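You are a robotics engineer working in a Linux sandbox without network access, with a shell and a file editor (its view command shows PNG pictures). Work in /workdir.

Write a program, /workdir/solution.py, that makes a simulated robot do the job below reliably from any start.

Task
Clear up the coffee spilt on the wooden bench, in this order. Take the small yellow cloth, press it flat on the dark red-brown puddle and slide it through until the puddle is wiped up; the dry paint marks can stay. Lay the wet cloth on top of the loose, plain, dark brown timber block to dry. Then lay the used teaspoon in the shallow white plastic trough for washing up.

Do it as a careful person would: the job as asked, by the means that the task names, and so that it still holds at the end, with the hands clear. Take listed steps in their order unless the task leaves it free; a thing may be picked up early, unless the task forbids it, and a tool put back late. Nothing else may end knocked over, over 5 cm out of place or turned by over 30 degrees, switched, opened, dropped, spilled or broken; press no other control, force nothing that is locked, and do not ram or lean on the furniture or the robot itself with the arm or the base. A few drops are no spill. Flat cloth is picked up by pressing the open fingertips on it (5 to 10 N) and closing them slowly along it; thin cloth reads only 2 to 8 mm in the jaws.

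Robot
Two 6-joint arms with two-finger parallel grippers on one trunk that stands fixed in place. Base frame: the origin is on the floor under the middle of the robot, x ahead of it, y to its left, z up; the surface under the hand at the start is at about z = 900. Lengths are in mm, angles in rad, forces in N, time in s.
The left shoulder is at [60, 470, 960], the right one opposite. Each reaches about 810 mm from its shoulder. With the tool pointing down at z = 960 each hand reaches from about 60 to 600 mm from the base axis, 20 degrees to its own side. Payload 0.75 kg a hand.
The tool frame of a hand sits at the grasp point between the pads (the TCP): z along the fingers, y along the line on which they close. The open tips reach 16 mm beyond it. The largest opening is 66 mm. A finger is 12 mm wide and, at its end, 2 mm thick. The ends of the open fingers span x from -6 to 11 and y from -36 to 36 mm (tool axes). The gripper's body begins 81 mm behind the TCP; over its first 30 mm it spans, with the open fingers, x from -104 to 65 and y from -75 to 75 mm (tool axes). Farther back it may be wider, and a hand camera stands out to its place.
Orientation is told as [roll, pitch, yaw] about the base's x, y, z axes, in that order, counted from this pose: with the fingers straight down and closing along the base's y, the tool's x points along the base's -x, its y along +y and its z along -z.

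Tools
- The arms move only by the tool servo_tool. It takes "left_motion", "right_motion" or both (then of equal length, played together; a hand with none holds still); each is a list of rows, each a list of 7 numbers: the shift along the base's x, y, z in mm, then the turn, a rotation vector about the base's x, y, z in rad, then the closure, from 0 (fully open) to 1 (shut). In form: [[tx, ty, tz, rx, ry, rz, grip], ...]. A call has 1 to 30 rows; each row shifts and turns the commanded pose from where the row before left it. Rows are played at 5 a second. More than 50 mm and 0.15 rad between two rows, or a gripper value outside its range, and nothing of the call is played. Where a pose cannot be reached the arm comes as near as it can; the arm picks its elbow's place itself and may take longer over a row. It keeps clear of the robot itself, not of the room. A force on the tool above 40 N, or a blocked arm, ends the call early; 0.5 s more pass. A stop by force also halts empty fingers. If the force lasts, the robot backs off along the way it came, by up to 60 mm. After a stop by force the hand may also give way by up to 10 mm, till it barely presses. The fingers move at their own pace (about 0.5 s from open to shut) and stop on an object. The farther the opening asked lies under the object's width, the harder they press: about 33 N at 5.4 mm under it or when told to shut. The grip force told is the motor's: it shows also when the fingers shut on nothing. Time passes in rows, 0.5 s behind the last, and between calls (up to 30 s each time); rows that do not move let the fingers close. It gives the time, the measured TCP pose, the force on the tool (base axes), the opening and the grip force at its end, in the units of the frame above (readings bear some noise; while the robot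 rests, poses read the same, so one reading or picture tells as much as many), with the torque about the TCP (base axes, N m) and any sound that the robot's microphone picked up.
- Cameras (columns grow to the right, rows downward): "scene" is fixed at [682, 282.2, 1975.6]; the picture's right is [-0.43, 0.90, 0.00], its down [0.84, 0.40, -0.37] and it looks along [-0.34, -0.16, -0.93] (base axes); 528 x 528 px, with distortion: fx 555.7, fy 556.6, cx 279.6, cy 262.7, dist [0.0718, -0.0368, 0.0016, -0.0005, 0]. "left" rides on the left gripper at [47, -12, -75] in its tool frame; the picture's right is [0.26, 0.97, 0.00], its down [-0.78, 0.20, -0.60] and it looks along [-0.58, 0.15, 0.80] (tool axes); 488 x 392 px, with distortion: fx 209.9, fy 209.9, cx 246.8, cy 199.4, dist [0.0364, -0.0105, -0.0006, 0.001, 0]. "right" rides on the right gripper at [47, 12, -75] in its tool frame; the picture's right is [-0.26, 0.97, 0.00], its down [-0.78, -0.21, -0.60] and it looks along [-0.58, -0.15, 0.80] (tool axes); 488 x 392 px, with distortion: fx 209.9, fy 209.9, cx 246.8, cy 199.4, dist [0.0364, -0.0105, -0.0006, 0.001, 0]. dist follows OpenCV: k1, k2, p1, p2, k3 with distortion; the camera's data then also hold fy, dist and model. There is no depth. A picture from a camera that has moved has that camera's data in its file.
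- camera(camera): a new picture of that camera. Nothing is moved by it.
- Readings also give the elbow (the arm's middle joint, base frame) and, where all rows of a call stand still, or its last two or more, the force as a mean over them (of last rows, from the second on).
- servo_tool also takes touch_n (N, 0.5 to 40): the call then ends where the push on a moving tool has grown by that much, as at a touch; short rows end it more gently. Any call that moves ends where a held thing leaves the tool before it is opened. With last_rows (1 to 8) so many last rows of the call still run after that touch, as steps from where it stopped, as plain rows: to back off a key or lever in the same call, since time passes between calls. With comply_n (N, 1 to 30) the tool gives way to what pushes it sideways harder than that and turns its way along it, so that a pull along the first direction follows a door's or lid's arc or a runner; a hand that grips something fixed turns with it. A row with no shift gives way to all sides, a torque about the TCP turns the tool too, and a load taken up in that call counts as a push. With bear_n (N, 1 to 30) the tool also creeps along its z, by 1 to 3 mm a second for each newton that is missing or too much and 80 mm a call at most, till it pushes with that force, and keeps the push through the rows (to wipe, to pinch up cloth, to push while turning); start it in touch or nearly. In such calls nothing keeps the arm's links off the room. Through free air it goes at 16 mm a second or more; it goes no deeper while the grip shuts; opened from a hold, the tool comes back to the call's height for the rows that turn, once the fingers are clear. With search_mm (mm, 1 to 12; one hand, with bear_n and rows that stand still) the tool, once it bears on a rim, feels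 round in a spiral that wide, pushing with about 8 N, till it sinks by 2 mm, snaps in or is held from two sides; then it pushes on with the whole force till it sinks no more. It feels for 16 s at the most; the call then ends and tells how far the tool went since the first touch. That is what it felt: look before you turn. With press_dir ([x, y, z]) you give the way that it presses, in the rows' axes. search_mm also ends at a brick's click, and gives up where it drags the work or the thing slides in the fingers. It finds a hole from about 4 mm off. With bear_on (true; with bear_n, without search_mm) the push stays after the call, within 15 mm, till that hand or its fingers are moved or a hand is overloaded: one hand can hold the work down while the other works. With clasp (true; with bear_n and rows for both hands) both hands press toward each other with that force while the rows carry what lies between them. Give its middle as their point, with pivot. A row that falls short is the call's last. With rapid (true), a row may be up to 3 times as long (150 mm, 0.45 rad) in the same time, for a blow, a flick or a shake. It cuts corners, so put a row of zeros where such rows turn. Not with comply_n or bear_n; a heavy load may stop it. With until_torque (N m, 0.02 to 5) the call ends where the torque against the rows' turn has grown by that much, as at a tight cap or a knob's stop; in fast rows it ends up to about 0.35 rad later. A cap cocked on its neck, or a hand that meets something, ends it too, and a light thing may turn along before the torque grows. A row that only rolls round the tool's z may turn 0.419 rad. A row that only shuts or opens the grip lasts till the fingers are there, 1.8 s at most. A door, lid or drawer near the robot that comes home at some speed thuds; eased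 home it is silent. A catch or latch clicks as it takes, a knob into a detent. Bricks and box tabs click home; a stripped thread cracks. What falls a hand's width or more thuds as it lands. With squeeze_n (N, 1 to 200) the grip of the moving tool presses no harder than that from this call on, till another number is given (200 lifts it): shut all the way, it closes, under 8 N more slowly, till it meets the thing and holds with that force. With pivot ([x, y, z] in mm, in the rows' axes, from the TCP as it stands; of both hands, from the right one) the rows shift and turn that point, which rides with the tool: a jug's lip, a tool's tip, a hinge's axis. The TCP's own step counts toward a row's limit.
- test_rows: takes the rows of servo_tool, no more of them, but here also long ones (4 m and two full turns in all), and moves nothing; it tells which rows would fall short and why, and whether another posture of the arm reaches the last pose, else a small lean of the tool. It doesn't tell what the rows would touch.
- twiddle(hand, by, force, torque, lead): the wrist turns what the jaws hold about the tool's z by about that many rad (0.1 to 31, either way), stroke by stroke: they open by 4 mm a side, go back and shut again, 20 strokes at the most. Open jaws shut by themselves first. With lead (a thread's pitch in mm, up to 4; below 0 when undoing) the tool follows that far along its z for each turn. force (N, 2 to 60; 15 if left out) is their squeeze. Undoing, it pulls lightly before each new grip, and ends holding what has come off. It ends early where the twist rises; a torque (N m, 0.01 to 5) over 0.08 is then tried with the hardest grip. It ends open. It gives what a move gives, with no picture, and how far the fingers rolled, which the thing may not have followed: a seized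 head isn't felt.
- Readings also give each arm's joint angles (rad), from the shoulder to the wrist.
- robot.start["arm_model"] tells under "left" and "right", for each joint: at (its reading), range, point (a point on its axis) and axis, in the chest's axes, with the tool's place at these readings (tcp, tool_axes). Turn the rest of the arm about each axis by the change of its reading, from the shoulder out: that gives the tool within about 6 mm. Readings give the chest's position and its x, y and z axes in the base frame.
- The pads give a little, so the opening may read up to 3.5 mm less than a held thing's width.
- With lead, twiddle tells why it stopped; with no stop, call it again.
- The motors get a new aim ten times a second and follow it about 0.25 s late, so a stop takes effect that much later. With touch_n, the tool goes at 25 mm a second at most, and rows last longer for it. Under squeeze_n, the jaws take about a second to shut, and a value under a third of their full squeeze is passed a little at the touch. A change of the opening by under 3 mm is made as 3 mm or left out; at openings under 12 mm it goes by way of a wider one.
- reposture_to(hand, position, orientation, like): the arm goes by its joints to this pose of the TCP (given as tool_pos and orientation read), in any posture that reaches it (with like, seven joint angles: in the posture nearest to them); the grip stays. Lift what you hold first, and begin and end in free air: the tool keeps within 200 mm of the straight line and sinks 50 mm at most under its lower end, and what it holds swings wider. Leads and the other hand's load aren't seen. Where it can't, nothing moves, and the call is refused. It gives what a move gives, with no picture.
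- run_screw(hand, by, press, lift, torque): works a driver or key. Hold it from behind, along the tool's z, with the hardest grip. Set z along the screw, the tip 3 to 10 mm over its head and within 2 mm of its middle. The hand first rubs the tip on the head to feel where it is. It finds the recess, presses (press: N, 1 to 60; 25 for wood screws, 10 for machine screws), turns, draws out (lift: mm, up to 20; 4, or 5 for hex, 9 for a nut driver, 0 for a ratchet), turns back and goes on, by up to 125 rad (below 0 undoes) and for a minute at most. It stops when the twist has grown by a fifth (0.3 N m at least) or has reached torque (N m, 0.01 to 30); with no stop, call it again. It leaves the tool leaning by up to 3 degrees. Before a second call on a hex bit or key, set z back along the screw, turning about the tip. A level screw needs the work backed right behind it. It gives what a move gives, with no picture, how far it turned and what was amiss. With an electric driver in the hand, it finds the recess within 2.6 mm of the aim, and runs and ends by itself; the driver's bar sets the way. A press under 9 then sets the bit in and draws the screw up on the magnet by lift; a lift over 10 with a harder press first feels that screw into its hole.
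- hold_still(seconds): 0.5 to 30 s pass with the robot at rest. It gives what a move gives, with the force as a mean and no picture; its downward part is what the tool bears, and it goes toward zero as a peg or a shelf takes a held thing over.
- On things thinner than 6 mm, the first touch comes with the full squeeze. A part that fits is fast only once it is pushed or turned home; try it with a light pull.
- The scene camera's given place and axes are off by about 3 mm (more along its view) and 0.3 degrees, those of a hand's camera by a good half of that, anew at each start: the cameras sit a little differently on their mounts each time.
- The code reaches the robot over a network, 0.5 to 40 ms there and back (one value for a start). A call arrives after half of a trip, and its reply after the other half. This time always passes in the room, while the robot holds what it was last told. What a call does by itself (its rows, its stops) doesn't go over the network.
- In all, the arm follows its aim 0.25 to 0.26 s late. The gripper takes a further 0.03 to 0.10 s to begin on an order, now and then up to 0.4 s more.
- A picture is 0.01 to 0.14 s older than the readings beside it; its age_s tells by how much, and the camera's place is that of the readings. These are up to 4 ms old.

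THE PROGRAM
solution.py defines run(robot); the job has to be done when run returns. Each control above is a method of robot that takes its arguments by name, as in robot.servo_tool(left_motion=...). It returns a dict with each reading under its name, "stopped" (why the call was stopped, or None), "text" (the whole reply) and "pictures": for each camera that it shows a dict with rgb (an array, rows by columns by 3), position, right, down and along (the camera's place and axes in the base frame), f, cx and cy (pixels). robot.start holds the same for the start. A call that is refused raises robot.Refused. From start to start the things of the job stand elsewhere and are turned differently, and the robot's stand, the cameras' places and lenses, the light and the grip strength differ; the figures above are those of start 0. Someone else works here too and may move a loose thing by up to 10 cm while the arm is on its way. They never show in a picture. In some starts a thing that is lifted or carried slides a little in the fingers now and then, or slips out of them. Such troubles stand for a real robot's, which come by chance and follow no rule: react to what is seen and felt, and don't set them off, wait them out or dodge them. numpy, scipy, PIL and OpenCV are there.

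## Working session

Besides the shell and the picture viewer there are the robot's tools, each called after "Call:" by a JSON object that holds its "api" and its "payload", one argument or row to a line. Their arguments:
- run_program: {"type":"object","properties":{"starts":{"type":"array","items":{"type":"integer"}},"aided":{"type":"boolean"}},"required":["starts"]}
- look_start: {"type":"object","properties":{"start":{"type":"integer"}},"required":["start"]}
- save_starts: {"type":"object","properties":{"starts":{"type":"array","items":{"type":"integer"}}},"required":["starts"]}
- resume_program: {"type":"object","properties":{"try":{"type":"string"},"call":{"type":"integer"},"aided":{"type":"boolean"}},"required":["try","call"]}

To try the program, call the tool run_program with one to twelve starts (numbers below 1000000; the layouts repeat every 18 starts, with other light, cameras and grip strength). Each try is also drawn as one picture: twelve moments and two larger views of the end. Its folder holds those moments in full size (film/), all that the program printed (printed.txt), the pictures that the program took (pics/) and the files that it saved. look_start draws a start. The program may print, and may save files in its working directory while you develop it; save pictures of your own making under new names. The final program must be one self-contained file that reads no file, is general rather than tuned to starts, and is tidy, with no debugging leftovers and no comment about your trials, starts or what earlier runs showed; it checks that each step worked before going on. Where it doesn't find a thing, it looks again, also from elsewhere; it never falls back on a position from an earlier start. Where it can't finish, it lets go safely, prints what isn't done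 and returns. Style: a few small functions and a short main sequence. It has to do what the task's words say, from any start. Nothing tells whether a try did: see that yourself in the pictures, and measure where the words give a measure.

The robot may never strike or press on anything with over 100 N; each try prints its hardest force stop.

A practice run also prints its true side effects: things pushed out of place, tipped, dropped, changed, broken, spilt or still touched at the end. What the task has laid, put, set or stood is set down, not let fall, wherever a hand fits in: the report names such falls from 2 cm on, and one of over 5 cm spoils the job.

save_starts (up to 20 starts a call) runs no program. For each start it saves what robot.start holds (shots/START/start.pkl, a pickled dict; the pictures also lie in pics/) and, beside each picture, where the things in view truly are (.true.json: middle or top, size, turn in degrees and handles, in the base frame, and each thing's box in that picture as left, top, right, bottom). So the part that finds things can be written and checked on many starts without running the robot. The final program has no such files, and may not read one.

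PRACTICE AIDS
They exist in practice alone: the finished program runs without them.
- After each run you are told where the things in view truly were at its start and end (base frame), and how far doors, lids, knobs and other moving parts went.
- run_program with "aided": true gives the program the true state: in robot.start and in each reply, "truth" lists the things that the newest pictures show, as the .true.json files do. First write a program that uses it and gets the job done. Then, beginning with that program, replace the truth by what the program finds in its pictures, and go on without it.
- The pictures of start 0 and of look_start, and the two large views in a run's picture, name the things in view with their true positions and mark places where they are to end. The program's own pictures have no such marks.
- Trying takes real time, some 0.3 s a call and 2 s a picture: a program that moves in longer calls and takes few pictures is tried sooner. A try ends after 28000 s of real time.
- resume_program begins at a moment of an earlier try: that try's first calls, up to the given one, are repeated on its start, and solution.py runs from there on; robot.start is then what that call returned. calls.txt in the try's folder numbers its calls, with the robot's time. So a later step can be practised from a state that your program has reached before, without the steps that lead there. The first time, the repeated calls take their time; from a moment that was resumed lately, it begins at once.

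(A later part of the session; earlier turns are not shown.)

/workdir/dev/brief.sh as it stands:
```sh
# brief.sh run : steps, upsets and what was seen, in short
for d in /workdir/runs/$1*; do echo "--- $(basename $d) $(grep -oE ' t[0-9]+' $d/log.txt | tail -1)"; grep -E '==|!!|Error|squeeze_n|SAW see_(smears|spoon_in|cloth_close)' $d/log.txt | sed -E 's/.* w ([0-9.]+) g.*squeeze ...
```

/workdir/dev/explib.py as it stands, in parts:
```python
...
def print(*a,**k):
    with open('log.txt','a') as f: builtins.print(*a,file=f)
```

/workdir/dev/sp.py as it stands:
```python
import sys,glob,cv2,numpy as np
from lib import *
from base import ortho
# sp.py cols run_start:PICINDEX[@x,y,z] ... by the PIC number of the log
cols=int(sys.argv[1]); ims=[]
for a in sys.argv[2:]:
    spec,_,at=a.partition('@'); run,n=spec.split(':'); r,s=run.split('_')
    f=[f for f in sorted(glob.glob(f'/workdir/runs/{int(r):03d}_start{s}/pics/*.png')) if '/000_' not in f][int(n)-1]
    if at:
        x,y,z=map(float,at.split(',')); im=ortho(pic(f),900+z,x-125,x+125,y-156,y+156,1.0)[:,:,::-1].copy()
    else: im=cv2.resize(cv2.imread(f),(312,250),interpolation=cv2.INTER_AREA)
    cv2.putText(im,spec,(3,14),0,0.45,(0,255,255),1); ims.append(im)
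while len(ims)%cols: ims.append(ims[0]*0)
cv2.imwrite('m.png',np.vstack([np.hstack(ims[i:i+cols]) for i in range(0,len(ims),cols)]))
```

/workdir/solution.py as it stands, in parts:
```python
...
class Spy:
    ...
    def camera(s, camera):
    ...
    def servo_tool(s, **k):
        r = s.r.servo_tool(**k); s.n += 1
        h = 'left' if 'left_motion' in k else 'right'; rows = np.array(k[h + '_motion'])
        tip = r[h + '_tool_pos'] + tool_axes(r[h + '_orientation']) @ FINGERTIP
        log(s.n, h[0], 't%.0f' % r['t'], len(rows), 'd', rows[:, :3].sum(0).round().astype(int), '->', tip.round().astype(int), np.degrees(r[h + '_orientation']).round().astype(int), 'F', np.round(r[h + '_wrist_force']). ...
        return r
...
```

Call:
{"api": "run_program", "payload": {
  "starts": [93,98,97,9,12,15,16,17],
  "aided": true
}}

```text
start 93: the program ran to its end; ended at 367 s after 177 calls; force stops 0; side effects: none; picture: runs/026_start93/film.png
truly, at the start (base frame, mm): tack cloth middle [721.0, 172.0, 902.0], its own corners [[766.0, 214.0, 901.0], [762.0, 216.0, 902.0], [762.0, 213.0, 903.0], [765.0, 212.0, 904.0]], 28% lying open; dark timber offcut middle [421.0, 456.0, 922.0], turned -57.0 degrees; teaspoon middle [292.0, 176.0, 907.0], turned 115.0 degrees; paste trough top [285.0, -128.0, 904.0], turned -84.0 degrees; cordless heat gun middle [579.0, 780.0, 932.0], turned 90.0 degrees; paste trough middle [285.0, -128.0, 925.0], turned -84.0 degrees; green cordless driver chuck middle [540.0, 25.0, 932.0], turned to 0.0 degrees (shut 0.0, open 360.0)
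truly, at the end (base frame, mm): tack cloth middle [415.0, 467.0, 955.0], its own corners [[447.0, 486.0, 945.0], [447.0, 498.0, 944.0], [450.0, 491.0, 944.0], [456.0, 488.0, 945.0]], 18% lying open; dark timber offcut middle [421.0, 456.0, 922.0], turned -57.0 degrees; teaspoon middle [280.0, -136.0, 911.0], turned 98.0 degrees; paste trough top [285.0, -128.0, 904.0], turned -84.0 degrees; cordless heat gun middle [579.0, 780.0, 932.0], turned 90.0 degrees; work glove middle [670.0, -880.0, 938.0]
truly, parts that move: green cordless driver chuck turns from 0 (shut) to 360 (open) degrees: 0 at the start, 0 to 0 on the way, 0 at the end; left brass screw slides from 0 (shut) to 25 (open) mm: 0 at the start, 0 to 0 on the way, 0 at the end; battery release latch turns from 0 (shut) to 13 (open) degrees: -0 at the start, -0 to -0 on the way, -0 at the end; green cordless driver trigger slides from 0 (shut) to 9 (open) mm: -0 at the start, -0 to -0 on the way, -0 at the end; second brass screw slides from 0 (shut) to 25 (open) mm: 0 at the start, 0 to 0 on the way, 0 at the end; third brass screw slides from 0 (shut) to 25 (open) mm: 0 at the start, 0 to 0 on the way, 0 at the end

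start 98: the program ran to its end; ended at 329 s after 156 calls; force stops 0; side effects: none; picture: runs/026_start98/film.png
truly, at the start (base frame, mm): tack cloth middle [721.0, 122.0, 902.0], its own corners [[766.0, 164.0, 901.0], [762.0, 166.0, 902.0], [762.0, 163.0, 903.0], [765.0, 162.0, 904.0]], 28% lying open; dark timber offcut middle [287.0, 285.0, 922.0], turned -161.0 degrees; teaspoon middle [275.0, 83.0, 907.0], turned -11.0 degrees; paste trough top [348.0, -79.0, 904.0], turned 84.0 degrees; paste trough middle [348.0, -79.0, 925.0], turned 84.0 degrees; green cordless driver chuck middle [540.0, -25.0, 932.0], turned to 0.0 degrees (shut 0.0, open 360.0)
truly, at the end (base frame, mm): tack cloth middle [277.0, 274.0, 954.0], its own corners [[260.0, 279.0, 945.0], [276.0, 293.0, 946.0], [254.0, 301.0, 947.0], [275.0, 296.0, 945.0]], 18% lying open; dark timber offcut middle [287.0, 285.0, 922.0], turned -161.0 degrees; teaspoon middle [344.0, -99.0, 911.0], turned -71.0 degrees; paste trough top [349.0, -80.0, 904.0], turned 83.0 degrees
truly, parts that move: green cordless driver chuck turns from 0 (shut) to 360 (open) degrees: 0 at the start, 0 to 0 on the way, 0 at the end; left brass screw slides from 0 (shut) to 25 (open) mm: 0 at the start, 0 to 0 on the way, 0 at the end; second brass screw slides from 0 (shut) to 25 (open) mm: 0 at the start, 0 to 0 on the way, 0 at the end; third brass screw slides from 0 (shut) to 25 (open) mm: 0 at the start, 0 to 0 on the way, 0 at the end; rusty screw slides from 0 (shut) to 25 (open) mm: 25 at the start, 25 to 25 on the way, 25 at the end; battery release latch turns from 0 (shut) to 13 (open) degrees: -0 at the start, -0 to -0 on the way, -0 at the end; green cordless driver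 trigger slides from 0 (shut) to 9 (open) mm: -0 at the start, -0 to -0 on the way, -0 at the end; battery release latch turns from 0 (shut) to 13 (open) degrees: -0 at the start, -0 to -0 on the way, -0 at the end

start 97: the program ran to its end; ended at 241 s after 117 calls; force stops 0; side effects: none; picture: runs/026_start97/film.png
truly, at the start (base frame, mm): tack cloth middle [721.0, 121.0, 902.0], its own corners [[766.0, 164.0, 901.0], [762.0, 165.0, 902.0], [762.0, 163.0, 903.0], [765.0, 161.0, 904.0]], 28% lying open; dark timber offcut middle [498.0, 428.0, 922.0], turned 32.0 degrees; teaspoon middle [399.0, -35.0, 907.0], turned 49.0 degrees; paste trough top [344.0, -253.0, 904.0], turned -135.0 degrees; paste trough middle [344.0, -253.0, 925.0], turned -135.0 degrees; green cordless driver chuck middle [540.0, -26.0, 932.0], turned to 0.0 degrees (shut 0.0, open 360.0); green cordless driver middle [604.0, -128.0, 932.0], turned 90.0 degrees; green cordless driver trigger middle [595.0, -120.0, 932.0], slid to -0.0 (shut 0.0, open 9.0)
truly, at the end (base frame, mm): tack cloth middle [506.0, 439.0, 957.0], its own corners [[534.0, 476.0, 946.0], [528.0, 441.0, 946.0], [449.0, 471.0, 927.0], [471.0, 445.0, 948.0]], 25% lying open; dark timber offcut middle [498.0, 428.0, 922.0], turned 32.0 degrees; teaspoon middle [341.0, -255.0, 911.0], turned 75.0 degrees; paste trough top [344.0, -253.0, 904.0], turned -135.0 degrees; cordless heat gun middle [579.0, 730.0, 932.0], turned 90.0 degrees; cordless heat gun trigger middle [570.0, 690.0, 932.0], slid to -0.0 (shut 0.0, open 9.0); sage paint tin middle [560.0, 935.0, 953.0], turned -90.0 degrees; battery release latch middle [299.0, 1100.0, 1046.0], turned to -0.0 degrees (shut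 0.0, open 13.0); tool battery middle [360.0, 1100.0, 1048.0], turned 180.0 degrees; tool battery middle [702.0, 675.0, 932.0], turned 90.0 degrees; cordless sander middle [326.0, 1100.0, 969.0], turned 180.0 degrees
truly, parts that move: green cordless driver chuck turns from 0 (shut) to 360 (open) degrees: 0 at the start, 0 to 0 on the way, 0 at the end; green cordless driver trigger slides from 0 (shut) to 9 (open) mm: -0 at the start, -0 to -0 on the way, -0 at the end; cordless heat gun trigger slides from 0 (shut) to 9 (open) mm: -0 at the start, -0 to -0 on the way, -0 at the end; battery release latch turns from 0 (shut) to 13 (open) degrees: -0 at the start, -0 to -0 on the way, -0 at the end; second brass screw slides from 0 (shut) to 25 (open) mm: 0 at the start, 0 to 0 on the way, 0 at the end; left brass screw slides from 0 (shut) to 25 (open) mm: 0 at the start, 0 to 0 on the way, 0 at the end; third brass screw slides from 0 (shut) to 25 (open) mm: 0 at the start, 0 to 0 on the way, 0 at the end; sanding pad turns from 0 (shut) to 360 (open) degrees: -0 at the start, -0 to -0 on the way, -0 at the end

start 9: the program ran to its end; ended at 248 s after 117 calls; force stops 0; side effects: none; picture: runs/026_start9/film.png
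truly, at the start (base frame, mm): tack cloth middle [721.0, 172.0, 902.0], its own corners [[766.0, 214.0, 901.0], [762.0, 216.0, 902.0], [762.0, 213.0, 903.0], [765.0, 212.0, 904.0]], 28% lying open; dark timber offcut middle [391.0, 347.0, 922.0], turned -179.0 degrees; teaspoon middle [274.0, 81.0, 907.0], turned 17.0 degrees; paste trough top [354.0, -137.0, 904.0], turned 177.0 degrees; paste trough middle [354.0, -137.0, 925.0], turned 177.0 degrees; green cordless driver chuck middle [540.0, 25.0, 932.0], turned to 0.0 degrees (shut 0.0, open 360.0); green cordless driver middle [604.0, -78.0, 932.0], turned 90.0 degrees; green cordless driver trigger middle [595.0, -70.0, 932.0], slid to -0.0 (shut 0.0, open 9.0)
truly, at the end (base frame, mm): tack cloth middle [387.0, 344.0, 954.0], its own corners [[381.0, 329.0, 945.0], [375.0, 340.0, 945.0], [369.0, 388.0, 943.0], [375.0, 389.0, 944.0]], 19% lying open; dark timber offcut middle [391.0, 347.0, 922.0], turned -179.0 degrees; teaspoon middle [355.0, -142.0, 911.0], turned 0.0 degrees; paste trough top [355.0, -137.0, 904.0], turned 177.0 degrees; cordless heat gun middle [579.0, 780.0, 932.0], turned 90.0 degrees; sage paint tin middle [560.0, 985.0, 953.0], turned -90.0 degrees; work glove middle [670.0, -880.0, 938.0]
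truly, parts that move: green cordless driver chuck turns from 0 (shut) to 360 (open) degrees: 0 at the start, 0 to 0 on the way, 0 at the end; green cordless driver trigger slides from 0 (shut) to 9 (open) mm: -0 at the start, -0 to -0 on the way, -0 at the end; left brass screw slides from 0 (shut) to 25 (open) mm: 0 at the start, 0 to 0 on the way, 0 at the end; second brass screw slides from 0 (shut) to 25 (open) mm: 0 at the start, 0 to 0 on the way, 0 at the end; third brass screw slides from 0 (shut) to 25 (open) mm: 0 at the start, 0 to 0 on the way, 0 at the end; rusty screw slides from 0 (shut) to 25 (open) mm: 25 at the start, 25 to 25 on the way, 25 at the end; battery release latch turns from 0 (shut) to 13 (open) degrees: -0 at the start, -0 to -0 on the way, -0 at the end; battery release latch turns from 0 (shut) to 13 (open) degrees: -0 at the start, -0 to -0 on the way, -0 at the end

start 12: the program ran to its end; ended at 308 s after 148 calls; force stops 0; side effects: none; picture: runs/026_start12/film.png
truly, at the start (base frame, mm): tack cloth middle [721.0, 222.0, 902.0], its own corners [[766.0, 264.0, 901.0], [762.0, 266.0, 902.0], [762.0, 263.0, 903.0], [765.0, 262.0, 904.0]], 28% lying open; dark timber offcut middle [356.0, 397.0, 922.0], turned -121.0 degrees; teaspoon middle [281.0, 189.0, 907.0], turned -173.0 degrees; paste trough top [351.0, -132.0, 904.0], turned -25.0 degrees; green cordless driver chuck middle [540.0, 75.0, 932.0], turned to 0.0 degrees (shut 0.0, open 360.0); paste trough middle [351.0, -132.0, 925.0], turned -25.0 degrees
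truly, at the end (base frame, mm): tack cloth middle [350.0, 392.0, 956.0], its own corners [[346.0, 392.0, 946.0], [329.0, 409.0, 945.0], [314.0, 391.0, 946.0], [307.0, 408.0, 940.0]], 17% lying open; dark timber offcut middle [356.0, 397.0, 922.0], turned -121.0 degrees; teaspoon middle [352.0, -133.0, 911.0], turned -3.0 degrees; paste trough top [350.0, -133.0, 904.0], turned -25.0 degrees; cordless heat gun middle [579.0, 830.0, 932.0], turned 90.0 degrees; work glove middle [670.0, -830.0, 938.0]; work glove middle [680.0, -774.0, 923.0]; tool battery middle [701.0, 775.0, 932.0], turned 90.0 degrees
truly, parts that move: green cordless driver chuck turns from 0 (shut) to 360 (open) degrees: 0 at the start, 0 to 0 on the way, 0 at the end; left brass screw slides from 0 (shut) to 25 (open) mm: 0 at the start, 0 to 0 on the way, 0 at the end; second brass screw slides from 0 (shut) to 25 (open) mm: 0 at the start, 0 to 0 on the way, 0 at the end; third brass screw slides from 0 (shut) to 25 (open) mm: 0 at the start, 0 to 0 on the way, 0 at the end; green cordless driver trigger slides from 0 (shut) to 9 (open) mm: -0 at the start, -0 to -0 on the way, -0 at the end; battery release latch turns from 0 (shut) to 13 (open) degrees: -0 at the start, -0 to -0 on the way, -0 at the end

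start 15: the program ran to its end; ended at 277 s after 136 calls; force stops 1, the hardest at 40 N; side effects: none; picture: runs/026_start15/film.png
truly, at the start (base frame, mm): tack cloth middle [721.0, 121.0, 902.0], its own corners [[766.0, 164.0, 901.0], [762.0, 165.0, 902.0], [762.0, 163.0, 903.0], [765.0, 161.0, 904.0]], 28% lying open; dark timber offcut middle [386.0, 483.0, 922.0], turned -64.0 degrees; teaspoon middle [264.0, 138.0, 907.0], turned 72.0 degrees; paste trough top [351.0, -201.0, 904.0], turned 76.0 degrees; paste trough middle [351.0, -201.0, 925.0], turned 76.0 degrees; green cordless driver chuck middle [540.0, -26.0, 932.0], turned to 0.0 degrees (shut 0.0, open 360.0); green cordless driver middle [604.0, -128.0, 932.0], turned 90.0 degrees; green cordless driver trigger middle [595.0, -120.0, 932.0], slid to -0.0 (shut 0.0, open 9.0)
truly, at the end (base frame, mm): tack cloth middle [378.0, 479.0, 953.0], its own corners [[383.0, 470.0, 946.0], [396.0, 490.0, 945.0], [396.0, 484.0, 945.0], [415.0, 501.0, 952.0]], 20% lying open; dark timber offcut middle [386.0, 483.0, 922.0], turned -64.0 degrees; teaspoon middle [345.0, -193.0, 911.0], turned 73.0 degrees; paste trough top [349.0, -202.0, 904.0], turned 77.0 degrees; cordless heat gun middle [579.0, 730.0, 932.0], turned 90.0 degrees; tool battery middle [702.0, 675.0, 932.0], turned 90.0 degrees
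truly, parts that move: green cordless driver chuck turns from 0 (shut) to 360 (open) degrees: 0 at the start, 0 to 0 on the way, 0 at the end; green cordless driver trigger slides from 0 (shut) to 9 (open) mm: -0 at the start, -0 to -0 on the way, -0 at the end; cordless heat gun trigger slides from 0 (shut) to 9 (open) mm: -0 at the start, -0 to -0 on the way, -0 at the end; left brass screw slides from 0 (shut) to 25 (open) mm: 0 at the start, 0 to 0 on the way, 0 at the end; second brass screw slides from 0 (shut) to 25 (open) mm: 0 at the start, 0 to 0 on the way, 0 at the end; third brass screw slides from 0 (shut) to 25 (open) mm: 0 at the start, 0 to 0 on the way, 0 at the end; rusty screw slides from 0 (shut) to 25 (open) mm: 25 at the start, 25 to 25 on the way, 25 at the end; battery release latch turns from 0 (shut) to 13 (open) degrees: -0 at the start, -0 to -0 on the way, -0 at the end

start 16: the program ran to its end; ended at 227 s after 114 calls; force stops 0; side effects: none; picture: runs/026_start16/film.png
truly, at the start (base frame, mm): tack cloth middle [721.0, 121.0, 902.0], its own corners [[766.0, 164.0, 901.0], [762.0, 165.0, 902.0], [762.0, 163.0, 903.0], [765.0, 161.0, 904.0]], 28% lying open; dark timber offcut middle [381.0, 389.0, 922.0], turned -80.0 degrees; teaspoon middle [264.0, 83.0, 907.0], turned -119.0 degrees; paste trough top [356.0, -114.0, 904.0], turned 0.0 degrees; paste trough middle [356.0, -114.0, 925.0], turned 0.0 degrees; green cordless driver chuck middle [540.0, -26.0, 932.0], turned to 0.0 degrees (shut 0.0, open 360.0); green cordless driver middle [604.0, -128.0, 932.0], turned 90.0 degrees; green cordless driver trigger middle [595.0, -120.0, 932.0], slid to -0.0 (shut 0.0, open 9.0)
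truly, at the end (base frame, mm): tack cloth middle [375.0, 395.0, 953.0], its own corners [[394.0, 382.0, 946.0], [390.0, 383.0, 945.0], [395.0, 392.0, 945.0], [418.0, 407.0, 945.0]], 18% lying open; dark timber offcut middle [381.0, 389.0, 922.0], turned -80.0 degrees; teaspoon middle [331.0, -116.0, 911.0], turned -178.0 degrees; paste trough top [356.0, -114.0, 904.0], turned 0.0 degrees; cordless heat gun middle [579.0, 730.0, 932.0], turned 90.0 degrees; cordless heat gun trigger middle [570.0, 690.0, 932.0], slid to -0.0 (shut 0.0, open 9.0); tool battery middle [702.0, 675.0, 932.0], turned 90.0 degrees
truly, parts that move: green cordless driver chuck turns from 0 (shut) to 360 (open) degrees: 0 at the start, 0 to 0 on the way, 0 at the end; green cordless driver trigger slides from 0 (shut) to 9 (open) mm: -0 at the start, -0 to -0 on the way, -0 at the end; cordless heat gun trigger slides from 0 (shut) to 9 (open) mm: -0 at the start, -0 to -0 on the way, -0 at the end; left brass screw slides from 0 (shut) to 25 (open) mm: 0 at the start, 0 to 0 on the way, 0 at the end; second brass screw slides from 0 (shut) to 25 (open) mm: 0 at the start, 0 to 0 on the way, 0 at the end; third brass screw slides from 0 (shut) to 25 (open) mm: 0 at the start, 0 to 0 on the way, 0 at the end; rusty screw slides from 0 (shut) to 25 (open) mm: 25 at the start, 25 to 25 on the way, 25 at the end; battery release latch turns from 0 (shut) to 13 (open) degrees: -0 at the start, -0 to -0 on the way, -0 at the end

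start 17: the program ran to its end; ended at 723 s after 324 calls; force stops 0; side effects: none; picture: runs/026_start17/film.png
truly, at the start (base frame, mm): tack cloth middle [721.0, 222.0, 902.0], its own corners [[766.0, 264.0, 901.0], [762.0, 266.0, 902.0], [762.0, 263.0, 903.0], [765.0, 262.0, 904.0]], 28% lying open; dark timber offcut middle [342.0, 439.0, 922.0], turned -67.0 degrees; teaspoon middle [267.0, 148.0, 907.0], turned -87.0 degrees; paste trough top [390.0, -59.0, 904.0], turned -99.0 degrees
truly, at the end (base frame, mm): tack cloth middle [341.0, 441.0, 952.0], its own corners [[368.0, 431.0, 946.0], [377.0, 460.0, 940.0], [391.0, 461.0, 942.0], [391.0, 456.0, 950.0]], 24% lying open; dark timber offcut middle [342.0, 439.0, 922.0], turned -67.0 degrees; teaspoon middle [300.0, 31.0, 907.0], turned -79.0 degrees; paste trough top [394.0, -60.0, 904.0], turned -101.0 degrees; cordless heat gun middle [579.0, 830.0, 932.0], turned 90.0 degrees; work glove middle [670.0, -830.0, 938.0]; tool battery middle [701.0, 775.0, 932.0], turned 90.0 degrees
truly, parts that move: left brass screw slides from 0 (shut) to 25 (open) mm: 0 at the start, 0 to 0 on the way, 0 at the end; second brass screw slides from 0 (shut) to 25 (open) mm: 0 at the start, 0 to 0 on the way, 0 at the end; third brass screw slides from 0 (shut) to 25 (open) mm: 0 at the start, 0 to 0 on the way, 0 at the end; green cordless driver chuck turns from 0 (shut) to 360 (open) degrees: 0 at the start, 0 to 0 on the way, 0 at the end; battery release latch turns from 0 (shut) to 13 (open) degrees: -0 at the start, -0 to -0 on the way, -0 at the end; green cordless driver trigger slides from 0 (shut) to 9 (open) mm: -0 at the start, -0 to -0 on the way, -0 at the end
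Stopped, as the spoon is not in the trough. Not done: laying the spoon in the trough
```

```bash
cd /workdir/dev; sh brief.sh 026; echo; grep -B12 -A8 'STOP' ../runs/026_start15/log.txt | cut -c1-170 | head -50; echo ----; sed -n '/== take_spoon/,$p' ../runs/026_start17/log.txt | grep -v PIC | cut -c1-150 | head -110
```

```text
--- 026_start12  t306
take_cloth;cloth_close [724. 220.] 0.72;cloth_close [724. 220.] 0.78;w=3.2;wipe;smears None 0.00;lay_cloth;spoon_in None 0.23;take_spoon;close_on_spoon;w=6.2;lay_spoon;spoon_in None 0.23;take_spoon;close_on_spoon;w=2.2;lay_spoon;spoon_in [ 350. -130.] 0.37;
--- 026_start15  t276
take_cloth;!! UPSET stopped in row 1 (left hand): the force on the tool passed its limit at 40 N (the;take_cloth;cloth_close [724. 124.] 0.54;cloth_close [724. 124.] 0.58;w=4.5;wipe;smears None 0.00;lay_cloth;spoon_in None 0.23;take_spoon;close_on_spoon;w=6.0;lay_spoon;spoon_in [ 348. -176.] 0.32;
--- 026_start16  t226
take_cloth;cloth_close [730. 112.] 0.34;cloth_close [730. 112.] 0.49;w=4.1;wipe;smears None 0.00;lay_cloth;spoon_in None 0.23;take_spoon;close_on_spoon;w=6.2;lay_spoon;spoon_in [ 350. -120.] 0.46;
--- 026_start17  t722
take_cloth;cloth_close [720. 218.] 0.75;w=3.1;wipe;smears None 0.00;lay_cloth;spoon_in None 0.23;take_spoon;close_on_spoon;w=6.2;!! UPSET the fingers feel empty;spoon_in None 0.23;take_spoon;close_on_spoon;w=6.0;!! UPSET the fingers feel empty;spoon_in None 0.23;take_spoon;close_on_spoon;w=6.0;!! UPSET the fingers feel empty;spoon_in None 0.23;take_spoon;close_on_spoon;w=6.2;lay_spoon;spoon_in None 0.23;take_spoon;close_on_spoon;w=6.3;!! UPSET the fingers feel empty;spoon_in None 0.23;take_spoon;close_on_spoon;w=6.0;!! UPSET the fingers feel empty;spoon_in None 0.23;take_spoon;!! UPSET the spoon is not where it was seen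;spoon_in None 0.23;take_spoon;!! UPSET the spoon is not where it was seen;spoon_in None 0.23;take_spoon;!! UPSET the spoon is not where it was seen;spoon_in None 0.23;take_spoon;!! UPSET the spoon is not where it was seen;spoon_in None 0.23;take_spoon;!! UPSET the spoon is not where it was seen;spoon_in None 0.23;take_spoon;!! UPSET the spoon is not where it was seen;!! STUCK the spoon is not in the trough;
--- 026_start9  t247
take_cloth;cloth_close [726. 168.] 0.74;cloth_close [728. 166.] 0.81;w=5.8;wipe;smears None 0.00;lay_cloth;spoon_in None 0.23;take_spoon;close_on_spoon;w=5.8;lay_spoon;spoon_in [ 334. -134.] 0.46;
--- 026_start93  t366
take_cloth;cloth_close [722. 166.] 0.74;cloth_close [722. 166.] 0.81;w=3.5;wipe;smears None 0.00;lay_cloth;spoon_in None 0.23;take_spoon;close_on_spoon;w=6.5;lay_spoon;spoon_in None 0.23;take_spoon;close_on_spoon;w=5.2;!! UPSET the fingers feel empty;spoon_in None 0.23;take_spoon;close_on_spoon;w=5.5;lay_spoon;spoon_in [ 302. -146.] 0.47;
--- 026_start97  t239
take_cloth;cloth_close [726. 120.] 0.40;cloth_close [728. 122.] 0.43;w=4.5;wipe;smears None 24.00;lay_cloth;spoon_in None 0.23;take_spoon;close_on_spoon;w=5.4;lay_spoon;spoon_in [ 344. -264.] 0.40;
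--- 026_start98  t328
take_cloth;cloth_close [720. 126.] 0.20;cloth_close [718. 128.] 0.11;w=14.8;!! UPSET stopped in row 9 (left hand): the held thing left the tool; the commanded pose is;w=3.1;wipe;smears None 0.00;lay_cloth;spoon_in None 0.23;take_spoon;close_on_spoon;w=5.9;lay_spoon;spoon_in None 0.23;take_spoon;close_on_spoon;w=2.3;lay_spoon;spoon_in [352. -86.] 0.44;

   SAW see_puddle [394. 152.] 0° h0 a1608 0.00
4 PIC 2 scene ['overview', 'wipe_up_puddle', 'run']
   SAW see_block [382. 486.] 116° h0 a11196 0.87
   SAW see_spoon [258. 140.] 72° h0 a1624 0.73
   SAW see_trough [ 352. -206.] 76° h0 a33676 0.57
== take_cloth
5 PIC 3 scene ['overview', 'pictures', 'find']
   SAW see_cloth [717. 122.] 0° h0 a9068 0.00
6 l t14 1 d [0 0 0] -> [ 327  697 1122] [ 0  0 40] F [-6 -6 -5] w 66.0 g 0.0 
7 l t18 21 d [ 335 -509 -115] -> [ 665  187 1001] [ -1 -46 -51] F [-28   8  -7] w 66.0 g 0.1 
8 l t20 5 d [ 30 -36 -36] -> [699 149 963] [  0 -47 -52] F [-34  12  -6] w 66.0 g 0.0 
9 l t21 1 d [-4  1  2] -> [696 150 942] [ -2 -46 -51] F [ 36 -12   2] w 66.0 g 0.1 
10 l t21 2 d [-1  1 23] -> [696 150 937] [ -2 -45 -50] F [-14   3  -3] w 66.0 g 0.0 STOP stopped in row 1 (left hand): the force on the tool passed its limit at 40 N (the
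!! UPSET stopped in row 1 (left hand): the force on the tool passed its limit at 40 N (the readings are from after the stop); the commanded pose is now the measured one
11 l t22 5 d [ 0  0 73] -> [695 150 987] [ -1 -46 -50] F [-12   4   0] w 66.0 g 0.1 
12 l t23 2 d [ 1  0 23] -> [694 150 993] [ -1 -46 -51] F [-8  2  1] w 66.0 g 0.0 
13 l t24 2 d [ 2  0 17] -> [693 150 994] [ -1 -46 -51] F [-6  1  2] w 66.0 g 0.1 
14 l t29 23 d [-358  540  129] -> [ 328  694 1122] [ 1  0 40] F [-12 -11 -12] w 66.0 g 0.1 
15 PIC 4 scene ['overview', 'wipe_up_puddle', 'run']
   SAW see_block [382. 486.] 116° h0 a11196 0.87
   SAW see_spoon [258. 140.] 72° h0 a1624 0.71
----
== take_spoon
74 l t160 1 d [0 0 0] -> [ 329  695 1129] [ 2  0 40] F [-2 -2 -1] w 65.7 g 0.1 
75 l t165 19 d [ -80 -530 -104] -> [ 246  174 1025] [  0   1 -57] F [-6 10 -6] w 65.7 g 0.0 
   SAW see_spoon [278. 148.] 276° h0 a1616 0.79
77 l t169 1 d [0 0 0] -> [ 246  172 1025] [  0   1 -57] F [-5  8 -3] w 31.6 g 0.1 
78 l t170 4 d [ 27   9 -35] -> [275 180 993] [  0  -1 -84] F [ 0 -1  6] w 31.6 g 0.1 
79 l t171 2 d [ -1   2 -51] -> [277 183 942] [  0   0 -84] F [ 0 -2  6] w 31.6 g 0.1 
      TRUE spoon [276, 120, 907] -87.0 0 
   SAW see_spoon [278. 128.] 272° h0 a1588 0.75
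81 l t175 1 d [ -1 -21   8] -> [275 164 945] [  0   0 -87] F [-6 11 -5] w 31.6 g 0.0 
      TRUE spoon [289, 81, 907] -87.0 0 
   SAW see_spoon [292.  80.] 272° h0 a1588 0.81
83 l t180 2 d [ 16 -50  -3] -> [289 113 943] [  0   0 -89] F [-7 12 -4] w 31.6 g 0.0 
   SAW see_spoon [292.  78.] 272° h0 a1588 0.80
== close_on_spoon
85 l t184 3 d [  2 -23 -25] -> [292  92 918] [  0   0 -88] F [-7 13  0] w 31.6 g 0.1 
86 l t187 16 d [0 0 0] -> [294  89 898] [  1  -1 -88] F [ 1 -2 14] w 31.2 g 0.0 bear_n=5 
87 l t191 16 d [0 0 0] -> [294  89 898] [  1  -1 -88] F [ 2  0 11] w 31.2 g 0.1 bear_n=5 
88 l t193 6 d [0 0 0] -> [294  89 898] [  1  -1 -88] F [-1  2  7] w 31.5 g 0.1 bear_n=1 
89 l t196 3 d [0 0 0] -> [295  89 897] [  1   0 -88] F [0 1 6] w 6.2 g 10.8 squeeze_n=10 
90 l t196 1 d [0 0 0] -> [295  89 897] [  1   0 -88] F [0 0 7] w 6.2 g 10.4 
91 l t199 7 d [ 5  1 98] -> [298  89 973] [ -1   2 -88] F [ 1 -2  2] w 0.0 g 17.4 STOP stopped in row 7 (left hand): the held thing left the tool; the
!! UPSET the fingers feel empty
92 l t200 3 d [ 0  0 37] -> [ 297   90 1004] [ -1   2 -88] F [-3  5 -8] w 0.0 g 17.2 
93 l t201 1 d [-3  0  6] -> [ 298   87 1009] [  0   0 -88] F [ 11 -17   6] w 0.0 g 17.1 
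94 l t202 4 d [ -2   2 -44] -> [295  91 965] [  1   0 -88] F [ 10 -15   2] w 0.0 g 17.0 
95 l t206 16 d [0 0 0] -> [294  92 928] [  1  -2 -88] F [ 3 -3  5] w 0.0 g 17.2 bear_n=5 
96 l t209 16 d [0 0 0] -> [294  92 908] [  2  -2 -88] F [ 2 -3 15] w 0.0 g 17.8 bear_n=5 
97 l t213 16 d [0 0 0] -> [294  92 908] [  2  -3 -88] F [ 1  1 11] w 0.0 g 17.2 bear_n=5 
98 l t215 6 d [0 0 0] -> [294  92 908] [  2  -2 -88] F [-3  5  4] w 0.0 g 17.0 bear_n=1 
99 l t216 1 d [0 0 4] -> [294  93 908] [  2  -2 -88] F [-6  9  0] w 0.0 g 16.8 
100 l t216 1 d [0 0 4] -> [293  94 908] [  1  -2 -88] F [-6 12 -4] w 0.0 g 16.9 
101 l t217 1 d [0 0 4] -> [292  94 911] [  1  -1 -88] F [-6  9 -4] w 0.0 g 16.5 
102 l t219 6 d [0 0 0] -> [293  94 911] [  1  -1 -88] F [ 1 -2  1] w 30.0 g 0.1 
103 l t221 6 d [ 0  0 80] -> [293  93 978] [  1   0 -88] F [ 1  0 -7] w 30.0 g 0.0 
104 l t222 3 d [ 0  0 32] -> [ 294   90 1011] [  1  -1 -88] F [ 0  2 -8] w 30.0 g 0.0 
105 l t227 21 d [ 36 610 109] -> [ 326  695 1135] [ 1 -1 40] F [ -9  -8 -11] w 30.0 g 0.2 
      TRUE spoon [297, 92, 907] -98.0 18 
   SAW see_trough [382. -58.] 80° h0 a33764 0.75
   SAW see_spoon_in None 0.23
   SAW see_spoon [292.  98.] 260° h0 a1652 0.71
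== take_spoon
109 r t235 1 d [0 0 0] -> [ 329 -696 1117] [  0   0 -40] F [ 0 -1  0] w 65.9 g 0.0 
110 r t241 25 d [ -68  727 -112] -> [ 266   29 1004] [  0 -24  67] F [ -6 -17  -5] w 65.9 g 0.1 
   SAW see_spoon [294.  96.] 264° h0 a1616 0.77
112 r t245 1 d [0 0 0] -> [ 265   32 1004] [  0 -24  68] F [ -7 -15  -4] w 32.1 g 0.0 
113 r t246 3 d [ 26  25 -28] -> [288  56 974] [  0 -21  84] F [-11 -20  -6] w 32.1 g 0.0 
114 r t247 2 d [  3  17 -43] -> [292  70 932] [  1 -20  84] F [ -8 -20  -1] w 32.1 g 0.0 
   SAW see_spoon [296.  94.] 264° h0 a1616 0.69
== close_on_spoon
116 r t251 4 d [  5  36 -14] -> [297 108 917] [  0 -21  84] F [-12 -28  -5] w 32.1 g 0.1 
117 r t255 16 d [0 0 0] -> [297 109 906] [ -1 -21  85] F [ 8 14 17] w 32.1 g 0.3 bear_n=5 
118 r t258 16 d [0 0 0] -> [297 109 906] [ -1 -22  85] F [-3 -7  9] w 32.2 g 0.6 bear_n=5 
119 r t260 6 d [0 0 0] -> [297 109 906] [ -1 -22  85] F [ 1 -2 12] w 32.1 g 0.6 bear_n=1 
120 r t263 3 d [0 0 0] -> [290 112 906] [  0 -22  85] F [-3 -4  9] w 6.0 g 19.4 squeeze_n=10 
121 r t263 1 d [0 0 0] -> [290 112 906] [  0 -22  85] F [-3 -4 10] w 6.0 g 19.6 
122 r t265 6 d [10 -6 89] -> [304 105 979] [ -1 -21  85] F [-11 -25 -10] w 0.0 g 0.0 STOP stopped in row 6 (right hand): the held thing left the tool;
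!! UPSET the fingers feel empty
123 r t266 3 d [ 0  0 31] -> [ 303  104 1012] [ -1 -22  85] F [ -7 -14  -3] w 0.0 g 0.3 
124 r t267 1 d [-13   8  -2] -> [ 292  110 1012] [  0 -22  85] F [-2 -7  1] w 0.0 g 0.0 
125 r t268 4 d [ -1   2 -47] -> [290 113 940] [  1 -20  84] F [15 36  5] w 0.0 g 0.0 
126 r t270 3 d [ 0 -2 24] -> [290 113 965] [  0 -22  85] F [13 28  4] w 0.0 g 0.0 
127 r t273 16 d [0 0 0] -> [289 111 915] [  0 -22  85] F [13 31  2] w 0.0 g 0.3 bear_n=5 
128 r t277 16 d [0 0 0] -> [289 111 906] [ -1 -24  85] F [ 8 17 10] w 0.0 g 0.1 bear_n=5 
129 r t281 16 d [0 0 0] -> [289 111 906] [ -1 -24  85] F [ 7 16 11] w 0.0 g 0.8 bear_n=5 
130 r t282 6 d [0 0 0] -> [289 111 906] [ -1 -24  85] F [ 5 10  8] w 0.0 g 0.1 bear_n=1 
131 r t283 1 d [0 0 4] -> [289 111 906] [ -1 -24  85] F [-4 -7 -2] w 0.0 g 0.3 
132 r t284 1 d [0 0 4] -> [289 110 907] [ -1 -24  85] F [ -9 -17  -4] w 0.0 g 0.6 
133 r t285 1 d [0 0 4] -> [289 110 910] [ -1 -23  85] F [ -8 -17  -6] w 0.0 g 0.5 
134 r t287 6 d [0 0 0] -> [288 110 911] [ -1 -24  85] F [-3 -4 -2] w 29.8 g 0.0 
135 r t288 6 d [ 0  0 80] -> [289 112 999] [ -1 -24  85] F [-12 -28 -10] w 29.8 g 0.1 
136 r t289 1 d [ 0  0 11] -> [ 290  113 1010] [ -1 -24  85] F [-13 -29 -10] w 29.8 g 0.1 
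137 r t295 28 d [  41 -806  110] -> [ 326 -695 1123] [ -1   0 -40] F [-10  10 -12] w 29.8 g 0.0 
      TRUE spoon [308, 98, 907] -95.0 13 
   SAW see_trough [382. -58.] 80° h0 a33764 0.74
   SAW see_spoon_in None 0.23
   SAW see_spoon [302. 102.] 264° h0 a1616 0.69
== take_spoon
141 r t304 1 d [0 0 0] -> [ 326 -696 1124] [  0   0 -40] F [ 1 -2  2] w 65.8 g 0.0 
142 r t310 25 d [ -57  727 -122] -> [ 273   28 1001] [  0 -25  66] F [ -7 -16  -3] w 65.8 g 0.0 
   SAW see_spoon [306. 100.] 272° h0 a1588 0.64
144 r t315 1 d [0 0 0] -> [ 273   31 1002] [  0 -26  67] F [-4 -7  0] w 32.1 g 0.0 
145 r t316 4 d [ 37  24 -28] -> [307  56 970] [  0 -24  92] F [-12 -19  -5] w 31.5 g 0.0 
146 r t317 2 d [  0  19 -41] -> [307  73 935] [  0 -25  92] F [-3 -4  6] w 31.4 g 0.2 
      TRUE trough [391, -59] -100.0 
   SAW see_spoon [308. 100.] 268° h0 a1588 0.71
== close_on_spoon
148 r t322 4 d [  1  39 -17] -> [309 111 912] [  0 -24  88] F [-12 -26  -4] w 31.5 g 0.1 
149 r t322 1 d [-1  1  6] -> [309 114 917] [  0 -24  88] F [-12 -25  -4] w 31.5 g 0.1 
150 r t326 16 d [0 0 0] -> [310 114 907] [  0 -25  88] F [ 8 11 19] w 31.9 g 1.1 bear_n=5 
151 r t330 16 d [0 0 0] -> [310 115 907] [  0 -25  88] F [ 6 10 18] w 31.9 g 1.0 bear_n=5 
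152 r t332 6 d [0 0 0] -> [310 114 907] [  0 -25  88] F [-10 -22   1] w 31.4 g 0.1 bear_n=1 
153 r t334 3 d [0 0 0] -> [305 116 907] [  0 -25  88] F [0 3 9] w 6.0 g 19.5 squeeze_n=10 
154 r t335 1 d [0 0 0] -> [305 116 907] [  0 -25  88] F [ 1  2 10] w 6.0 g 19.0 
155 r t337 6 d [ 4 -4 88] -> [311 110 987] [  0 -24  88] F [-11 -22  -8] w 0.0 g 18.5 STOP stopped in row 6 (right hand): the held thing left the tool
!! UPSET the fingers feel empty
156 r t338 2 d [ 0  0 23] -> [ 311  110 1012] [  0 -24  88] F [-5 -8  0] w 0.0 g 19.0 
157 r t339 1 d [-6  6 -2] -> [ 306  113 1009] [  0 -24  88] F [-4 -7  2] w 0.0 g 18.6 
158 r t340 4 d [ -1   4 -44] -> [305 120 937] [  2 -23  87] F [18 35  5] w 0.0 g 18.8 
159 r t341 3 d [ 0 -4 27] -> [304 118 962] [  0 -25  88] F [ 4 10 -4] w 0.0 g 18.9 
160 r t345 16 d [0 0 0] -> [302 116 916] [  0 -25  89] F [14 30  2] w 0.0 g 19.0 bear_n=5 
161 r t349 16 d [0 0 0] -> [302 116 907] [ -1 -27  89] F [ 8 15 11] w 0.0 g 18.8 bear_n=5 
162 r t352 16 d [0 0 0] -> [302 116 907] [ -1 -27  89] F [ 7 14 11] w 0.0 g 19.0 bear_n=5 
163 r t354 6 d [0 0 0] -> [302 116 907] [ -1 -27  89] F [5 8 8] w 0.0 g 18.8 bear_n=1 
164 r t355 1 d [0 0 4] -> [302 116 907] [ -1 -27  89] F [-3 -7  1] w 0.0 g 19.3 
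165 r t356 1 d [0 0 4] -> [302 116 907] [ -1 -27  89] F [-3 -4 -3] w 0.0 g 18.9 
166 r t356 1 d [0 0 4] -> [302 115 909] [ -1 -27  89] F [ -8 -18  -5] w 0.0 g 18.7 
167 r t358 6 d [0 0 0] -> [303 115 911] [ -1 -27  89] F [-5 -8 -2] w 30.0 g 0.1 
168 r t360 6 d [ 0  0 80] -> [303 116 998] [ -1 -27  89] F [-14 -29  -9] w 30.0 g 0.0 
169 r t361 1 d [ 0  0 12] -> [ 304  117 1010] [ -1 -27  89] F [-12 -26 -10] w 30.0 g 0.0 
```

```bash
cd /workdir/dev; sed -n '/^169 r/,$p' ../runs/026_start17/log.txt | grep -E 'TRUE|SAW see_spoon |==|!!|squeeze|STOP|PIC.*(left|right)' | cut -c1-130 | head -75; echo; grep -hE -A3 'squeeze_n=10' ../runs/026_start93/log.txt | cut -c1-130
```

```text
      TRUE spoon [290, 147, 907] -129.0 18 
      TRUE trough [394, -60] -101.0 
   SAW see_spoon [284. 150.] 228° h0 a1636 0.75
== take_spoon
176 PIC 30 left ['look', 'look', 'take_spoon']
   SAW see_spoon [300. 146.] 232° h0 a1628 0.74
180 PIC 31 left ['look', 'look', 'take_spoon']
   SAW see_spoon [296. 150.] 228° h0 a1636 0.70
== close_on_spoon
185 l t405 3 d [0 0 0] -> [304 161 898] [   0    0 -132] F [-4  6  1] w 6.2 g 18.6 squeeze_n=10 
== lay_spoon
      TRUE spoon [277, 23, 907] -74.0 3 
   SAW see_spoon [270.  28.] 284° h0 a1652 0.76
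== take_spoon
209 PIC 36 right ['look', 'look', 'take_spoon']
   SAW see_spoon [270.  26.] 288° h0 a1624 0.76
215 PIC 37 right ['look', 'look', 'take_spoon']
   SAW see_spoon [272.  26.] 288° h0 a1624 0.80
== close_on_spoon
221 r t479 3 d [0 0 0] -> [266  42 903] [  0  -1 108] F [ 4 14 13] w 6.3 g 18.4 squeeze_n=10 
223 r t482 7 d [34 -4 92] -> [289  38 952] [  0  -1 108] F [ 0 -2 -1] w 0.0 g 15.8 STOP stopped in row 5 (right hand): the held th
!! UPSET the fingers feel empty
      TRUE spoon [290, 27, 907] -78.0 13 
   SAW see_spoon [282.  34.] 280° h0 a1652 0.55
== take_spoon
247 PIC 41 right ['look', 'look', 'take_spoon']
   SAW see_spoon [284.  28.] 288° h0 a1624 0.74
251 PIC 42 right ['look', 'look', 'take_spoon']
   SAW see_spoon [286.  28.] 284° h0 a1652 0.76
== close_on_spoon
257 r t551 3 d [0 0 0] -> [279  42 903] [  0  -3 104] F [ -9 -14   5] w 6.0 g 21.4 squeeze_n=10 
259 r t554 7 d [21 -3 92] -> [296  41 957] [  0  -2 104] F [-4 -7 -3] w 0.0 g 18.3 STOP stopped in row 5 (right hand): the held th
!! UPSET the fingers feel empty
      TRUE spoon [300, 31, 907] -79.0 13 
   SAW see_spoon [ 298. -114.] 260° h0 a1652 0.39
== take_spoon
282 PIC 46 right ['look', 'look', 'take_spoon']
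   SAW see_spoon [ 348. -158.] 164° h0 a1596 0.44
!! UPSET the spoon is not where it was seen
   SAW see_spoon [ 298. -114.] 260° h0 a1652 0.39
== take_spoon
290 PIC 50 right ['look', 'look', 'take_spoon']
   SAW see_spoon [ 348. -160.] 168° h0 a1648 0.41
!! UPSET the spoon is not where it was seen
   SAW see_spoon [ 298. -114.] 260° h0 a1652 0.40
== take_spoon
298 PIC 54 right ['look', 'look', 'take_spoon']
   SAW see_spoon [ 350. -160.] 164° h0 a1596 0.40
!! UPSET the spoon is not where it was seen
   SAW see_spoon [ 298. -114.] 260° h0 a1652 0.39
== take_spoon
306 PIC 58 right ['look', 'look', 'take_spoon']
   SAW see_spoon [ 348. -160.] 168° h0 a1648 0.40
!! UPSET the spoon is not where it was seen
   SAW see_spoon [ 298. -114.] 260° h0 a1652 0.37
== take_spoon
314 PIC 62 right ['look', 'look', 'take_spoon']
   SAW see_spoon [ 348. -158.] 164° h0 a1596 0.40
!! UPSET the spoon is not where it was seen
   SAW see_spoon [ 298. -114.] 260° h0 a1652 0.38
== take_spoon
322 PIC 66 right ['look', 'look', 'take_spoon']
   SAW see_spoon [ 348. -160.] 168° h0 a1648 0.42
!! UPSET the spoon is not where it was seen
!! STUCK the spoon is not in the trough

94 l t194 3 d [0 0 0] -> [305 159 900] [  0  -1 -68] F [ 3 -2  6] w 6.5 g 10.9 squeeze_n=10 
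95 l t195 1 d [0 0 0] -> [305 159 900] [  0  -1 -68] F [0 0 6] w 6.5 g 10.8 
96 l t197 7 d [-2  4 95] -> [301 163 979] [  0   1 -68] F [ 1 -2 -8] w 6.5 g 10.1 
97 l t198 2 d [ 1  1 16] -> [302 162 996] [  0  -1 -68] F [ 2 -1 -9] w 6.5 g 10.1 
--
126 r t263 3 d [0 0 0] -> [304 136 908] [  1 -27  64] F [-11 -19   4] w 5.2 g 10.6 squeeze_n=10 
127 r t263 1 d [0 0 0] -> [304 136 908] [  1 -27  64] F [-10 -17   4] w 5.2 g 10.1 
128 r t265 6 d [ 7 -8 87] -> [316 126 969] [  0 -25  64] F [ 8 18  7] w 0.0 g 18.8 STOP stopped in row 6 (right hand): the held th
!! UPSET the fingers feel empty
--
157 r t333 3 d [0 0 0] -> [312 122 907] [  1 -24  60] F [ 6 19 14] w 5.5 g 9.4 squeeze_n=10 
158 r t333 1 d [0 0 0] -> [312 122 907] [  1 -24  60] F [ 5 18 14] w 5.5 g 9.9 
159 r t335 6 d [ 2 -6 88] -> [319 113 988] [  0 -23  60] F [-12 -27  -8] w 5.5 g 9.9 
160 r t338 11 d [ -27 -310    7] -> [ 292 -199  992] [ 2  0 96] F [ 9 12  0] w 5.5 g 10.6 
```

```bash
cd /workdir/dev; python3 sp.py 4 26_17:45@320,-20,7 26_17:46 26_17:46@320,-60,7 26_17:42; cat > e9.py <<'E'
import numpy as np
def run(robot):
    def tell(r):
        p = robot.camera(camera='left')
        print(r['t'], r['left_tool_pos'], r['left_width'], r['left_grasp_force'], (r.get('stopped') or '')[:60], [(t.get('centre'), t.get('yaw'), t.get('tilt')) for t in p['truth'] if t['name'] == 'teaspoon'])
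    tell(robot.start)
    for i in range(9):
        tell(robot.servo_tool(left_motion=[[0,0,10,0,0,0,1]]))
E
cp e9.py ../solution.py; sed -n 84,93p ../runs/026_start17/calls.txt
```

```text
84 179.5 s camera
85 183.7 s servo_tool
86 187.4 s servo_tool
87 191.1 s servo_tool
88 192.8 s servo_tool
89 195.7 s servo_tool
90 196.4 s servo_tool
91 198.8 s servo_tool
92 199.9 s servo_tool
93 200.7 s servo_tool
```

Call:
{"api": "resume_program", "payload": {
  "try": "026_start17",
  "call": 90,
  "aided": true
}}

```text
start 17: the program ran to its end; ended at 204 s after 19 calls; force stops 0; side effects: teaspoon was let fall 2 cm into its place; picture: runs/027_start17/film.png
truly, at the start (base frame, mm): tack cloth middle [721.0, 222.0, 902.0], its own corners [[766.0, 264.0, 901.0], [762.0, 266.0, 902.0], [762.0, 263.0, 903.0], [765.0, 262.0, 904.0]], 28% lying open; dark timber offcut middle [342.0, 439.0, 922.0], turned -67.0 degrees; teaspoon middle [267.0, 148.0, 907.0], turned -87.0 degrees; paste trough top [390.0, -59.0, 904.0], turned -99.0 degrees
truly, at the end (base frame, mm): tack cloth middle [341.0, 441.0, 952.0], its own corners [[368.0, 431.0, 946.0], [377.0, 460.0, 940.0], [391.0, 461.0, 942.0], [391.0, 456.0, 950.0]], 24% lying open; dark timber offcut middle [342.0, 439.0, 922.0], turned -67.0 degrees; teaspoon middle [290.0, 93.0, 907.0], turned -91.0 degrees; paste trough top [390.0, -59.0, 904.0], turned -99.0 degrees; paste trough middle [390.0, -59.0, 925.0], turned -99.0 degrees; green cordless driver chuck middle [540.0, 75.0, 932.0], turned to 0.0 degrees (shut 0.0, open 360.0); green cordless driver middle [604.0, -28.0, 932.0], turned 90.0 degrees; green cordless driver trigger middle [595.0, -20.0, 932.0], slid to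 -0.0 (shut 0.0, open 9.0); work glove middle [670.0, -830.0, 938.0]; work glove middle [680.0, -774.0, 923.0]; battery release latch middle [724.0, 26.0, 932.0], turned to -0.0 degrees (shut 0.0, open 13.0)
truly, parts that move: left brass screw slides from 0 (shut) to 25 (open) mm: 0 at the start, 0 to 0 on the way, 0 at the end; second brass screw slides from 0 (shut) to 25 (open) mm: 0 at the start, 0 to 0 on the way, 0 at the end; third brass screw slides from 0 (shut) to 25 (open) mm: 0 at the start, 0 to 0 on the way, 0 at the end; green cordless driver chuck turns from 0 (shut) to 360 (open) degrees: 0 at the start, 0 to 0 on the way, 0 at the end; battery release latch turns from 0 (shut) to 13 (open) degrees: -0 at the start, -0 to -0 on the way, -0 at the end; green cordless driver trigger slides from 0 (shut) to 9 (open) mm: -0 at the start, -0 to -0 on the way, -0 at the end
196.4 [295.1, 86.3, 913.3] 6.2 9.9  [([295.0, 81.0, 907.0], -90.0, 15)]
197.1 [293.5, 87.6, 915.7] 6.2 10.1  [([293.0, 82.0, 910.0], -90.0, 15)]
197.8 [293.4, 87.6, 921.0] 6.2 9.8  [([292.0, 82.0, 915.0], -90.0, 16)]
198.6 [292.9, 87.7, 927.2] 6.2 9.9  [([292.0, 83.0, 921.0], -90.0, 16)]
199.3 [292.4, 88.0, 932.7] 6.2 10.1  [([291.0, 83.0, 927.0], -90.0, 16)]
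200.1 [293.0, 86.6, 942.5] 6.2 10.3  [([292.0, 82.0, 936.0], -90.0, 16)]
201.7 [293.2, 86.7, 953.7] 0.0 17.8 stopped in row 1 (left hand): the held thing left the tool;  [([290.0, 93.0, 907.0], -91.0, 0)]
202.4 [293.0, 87.3, 957.9] 0.0 17.8  [([290.0, 93.0, 907.0], -91.0, 0)]
203.2 [292.6, 87.0, 965.0] 0.0 17.3  [([290.0, 93.0, 907.0], -91.0, 0)]
203.9 [292.9, 86.9, 973.0] 0.0 17.4  [([290.0, 93.0, 907.0], -91.0, 0)]
```

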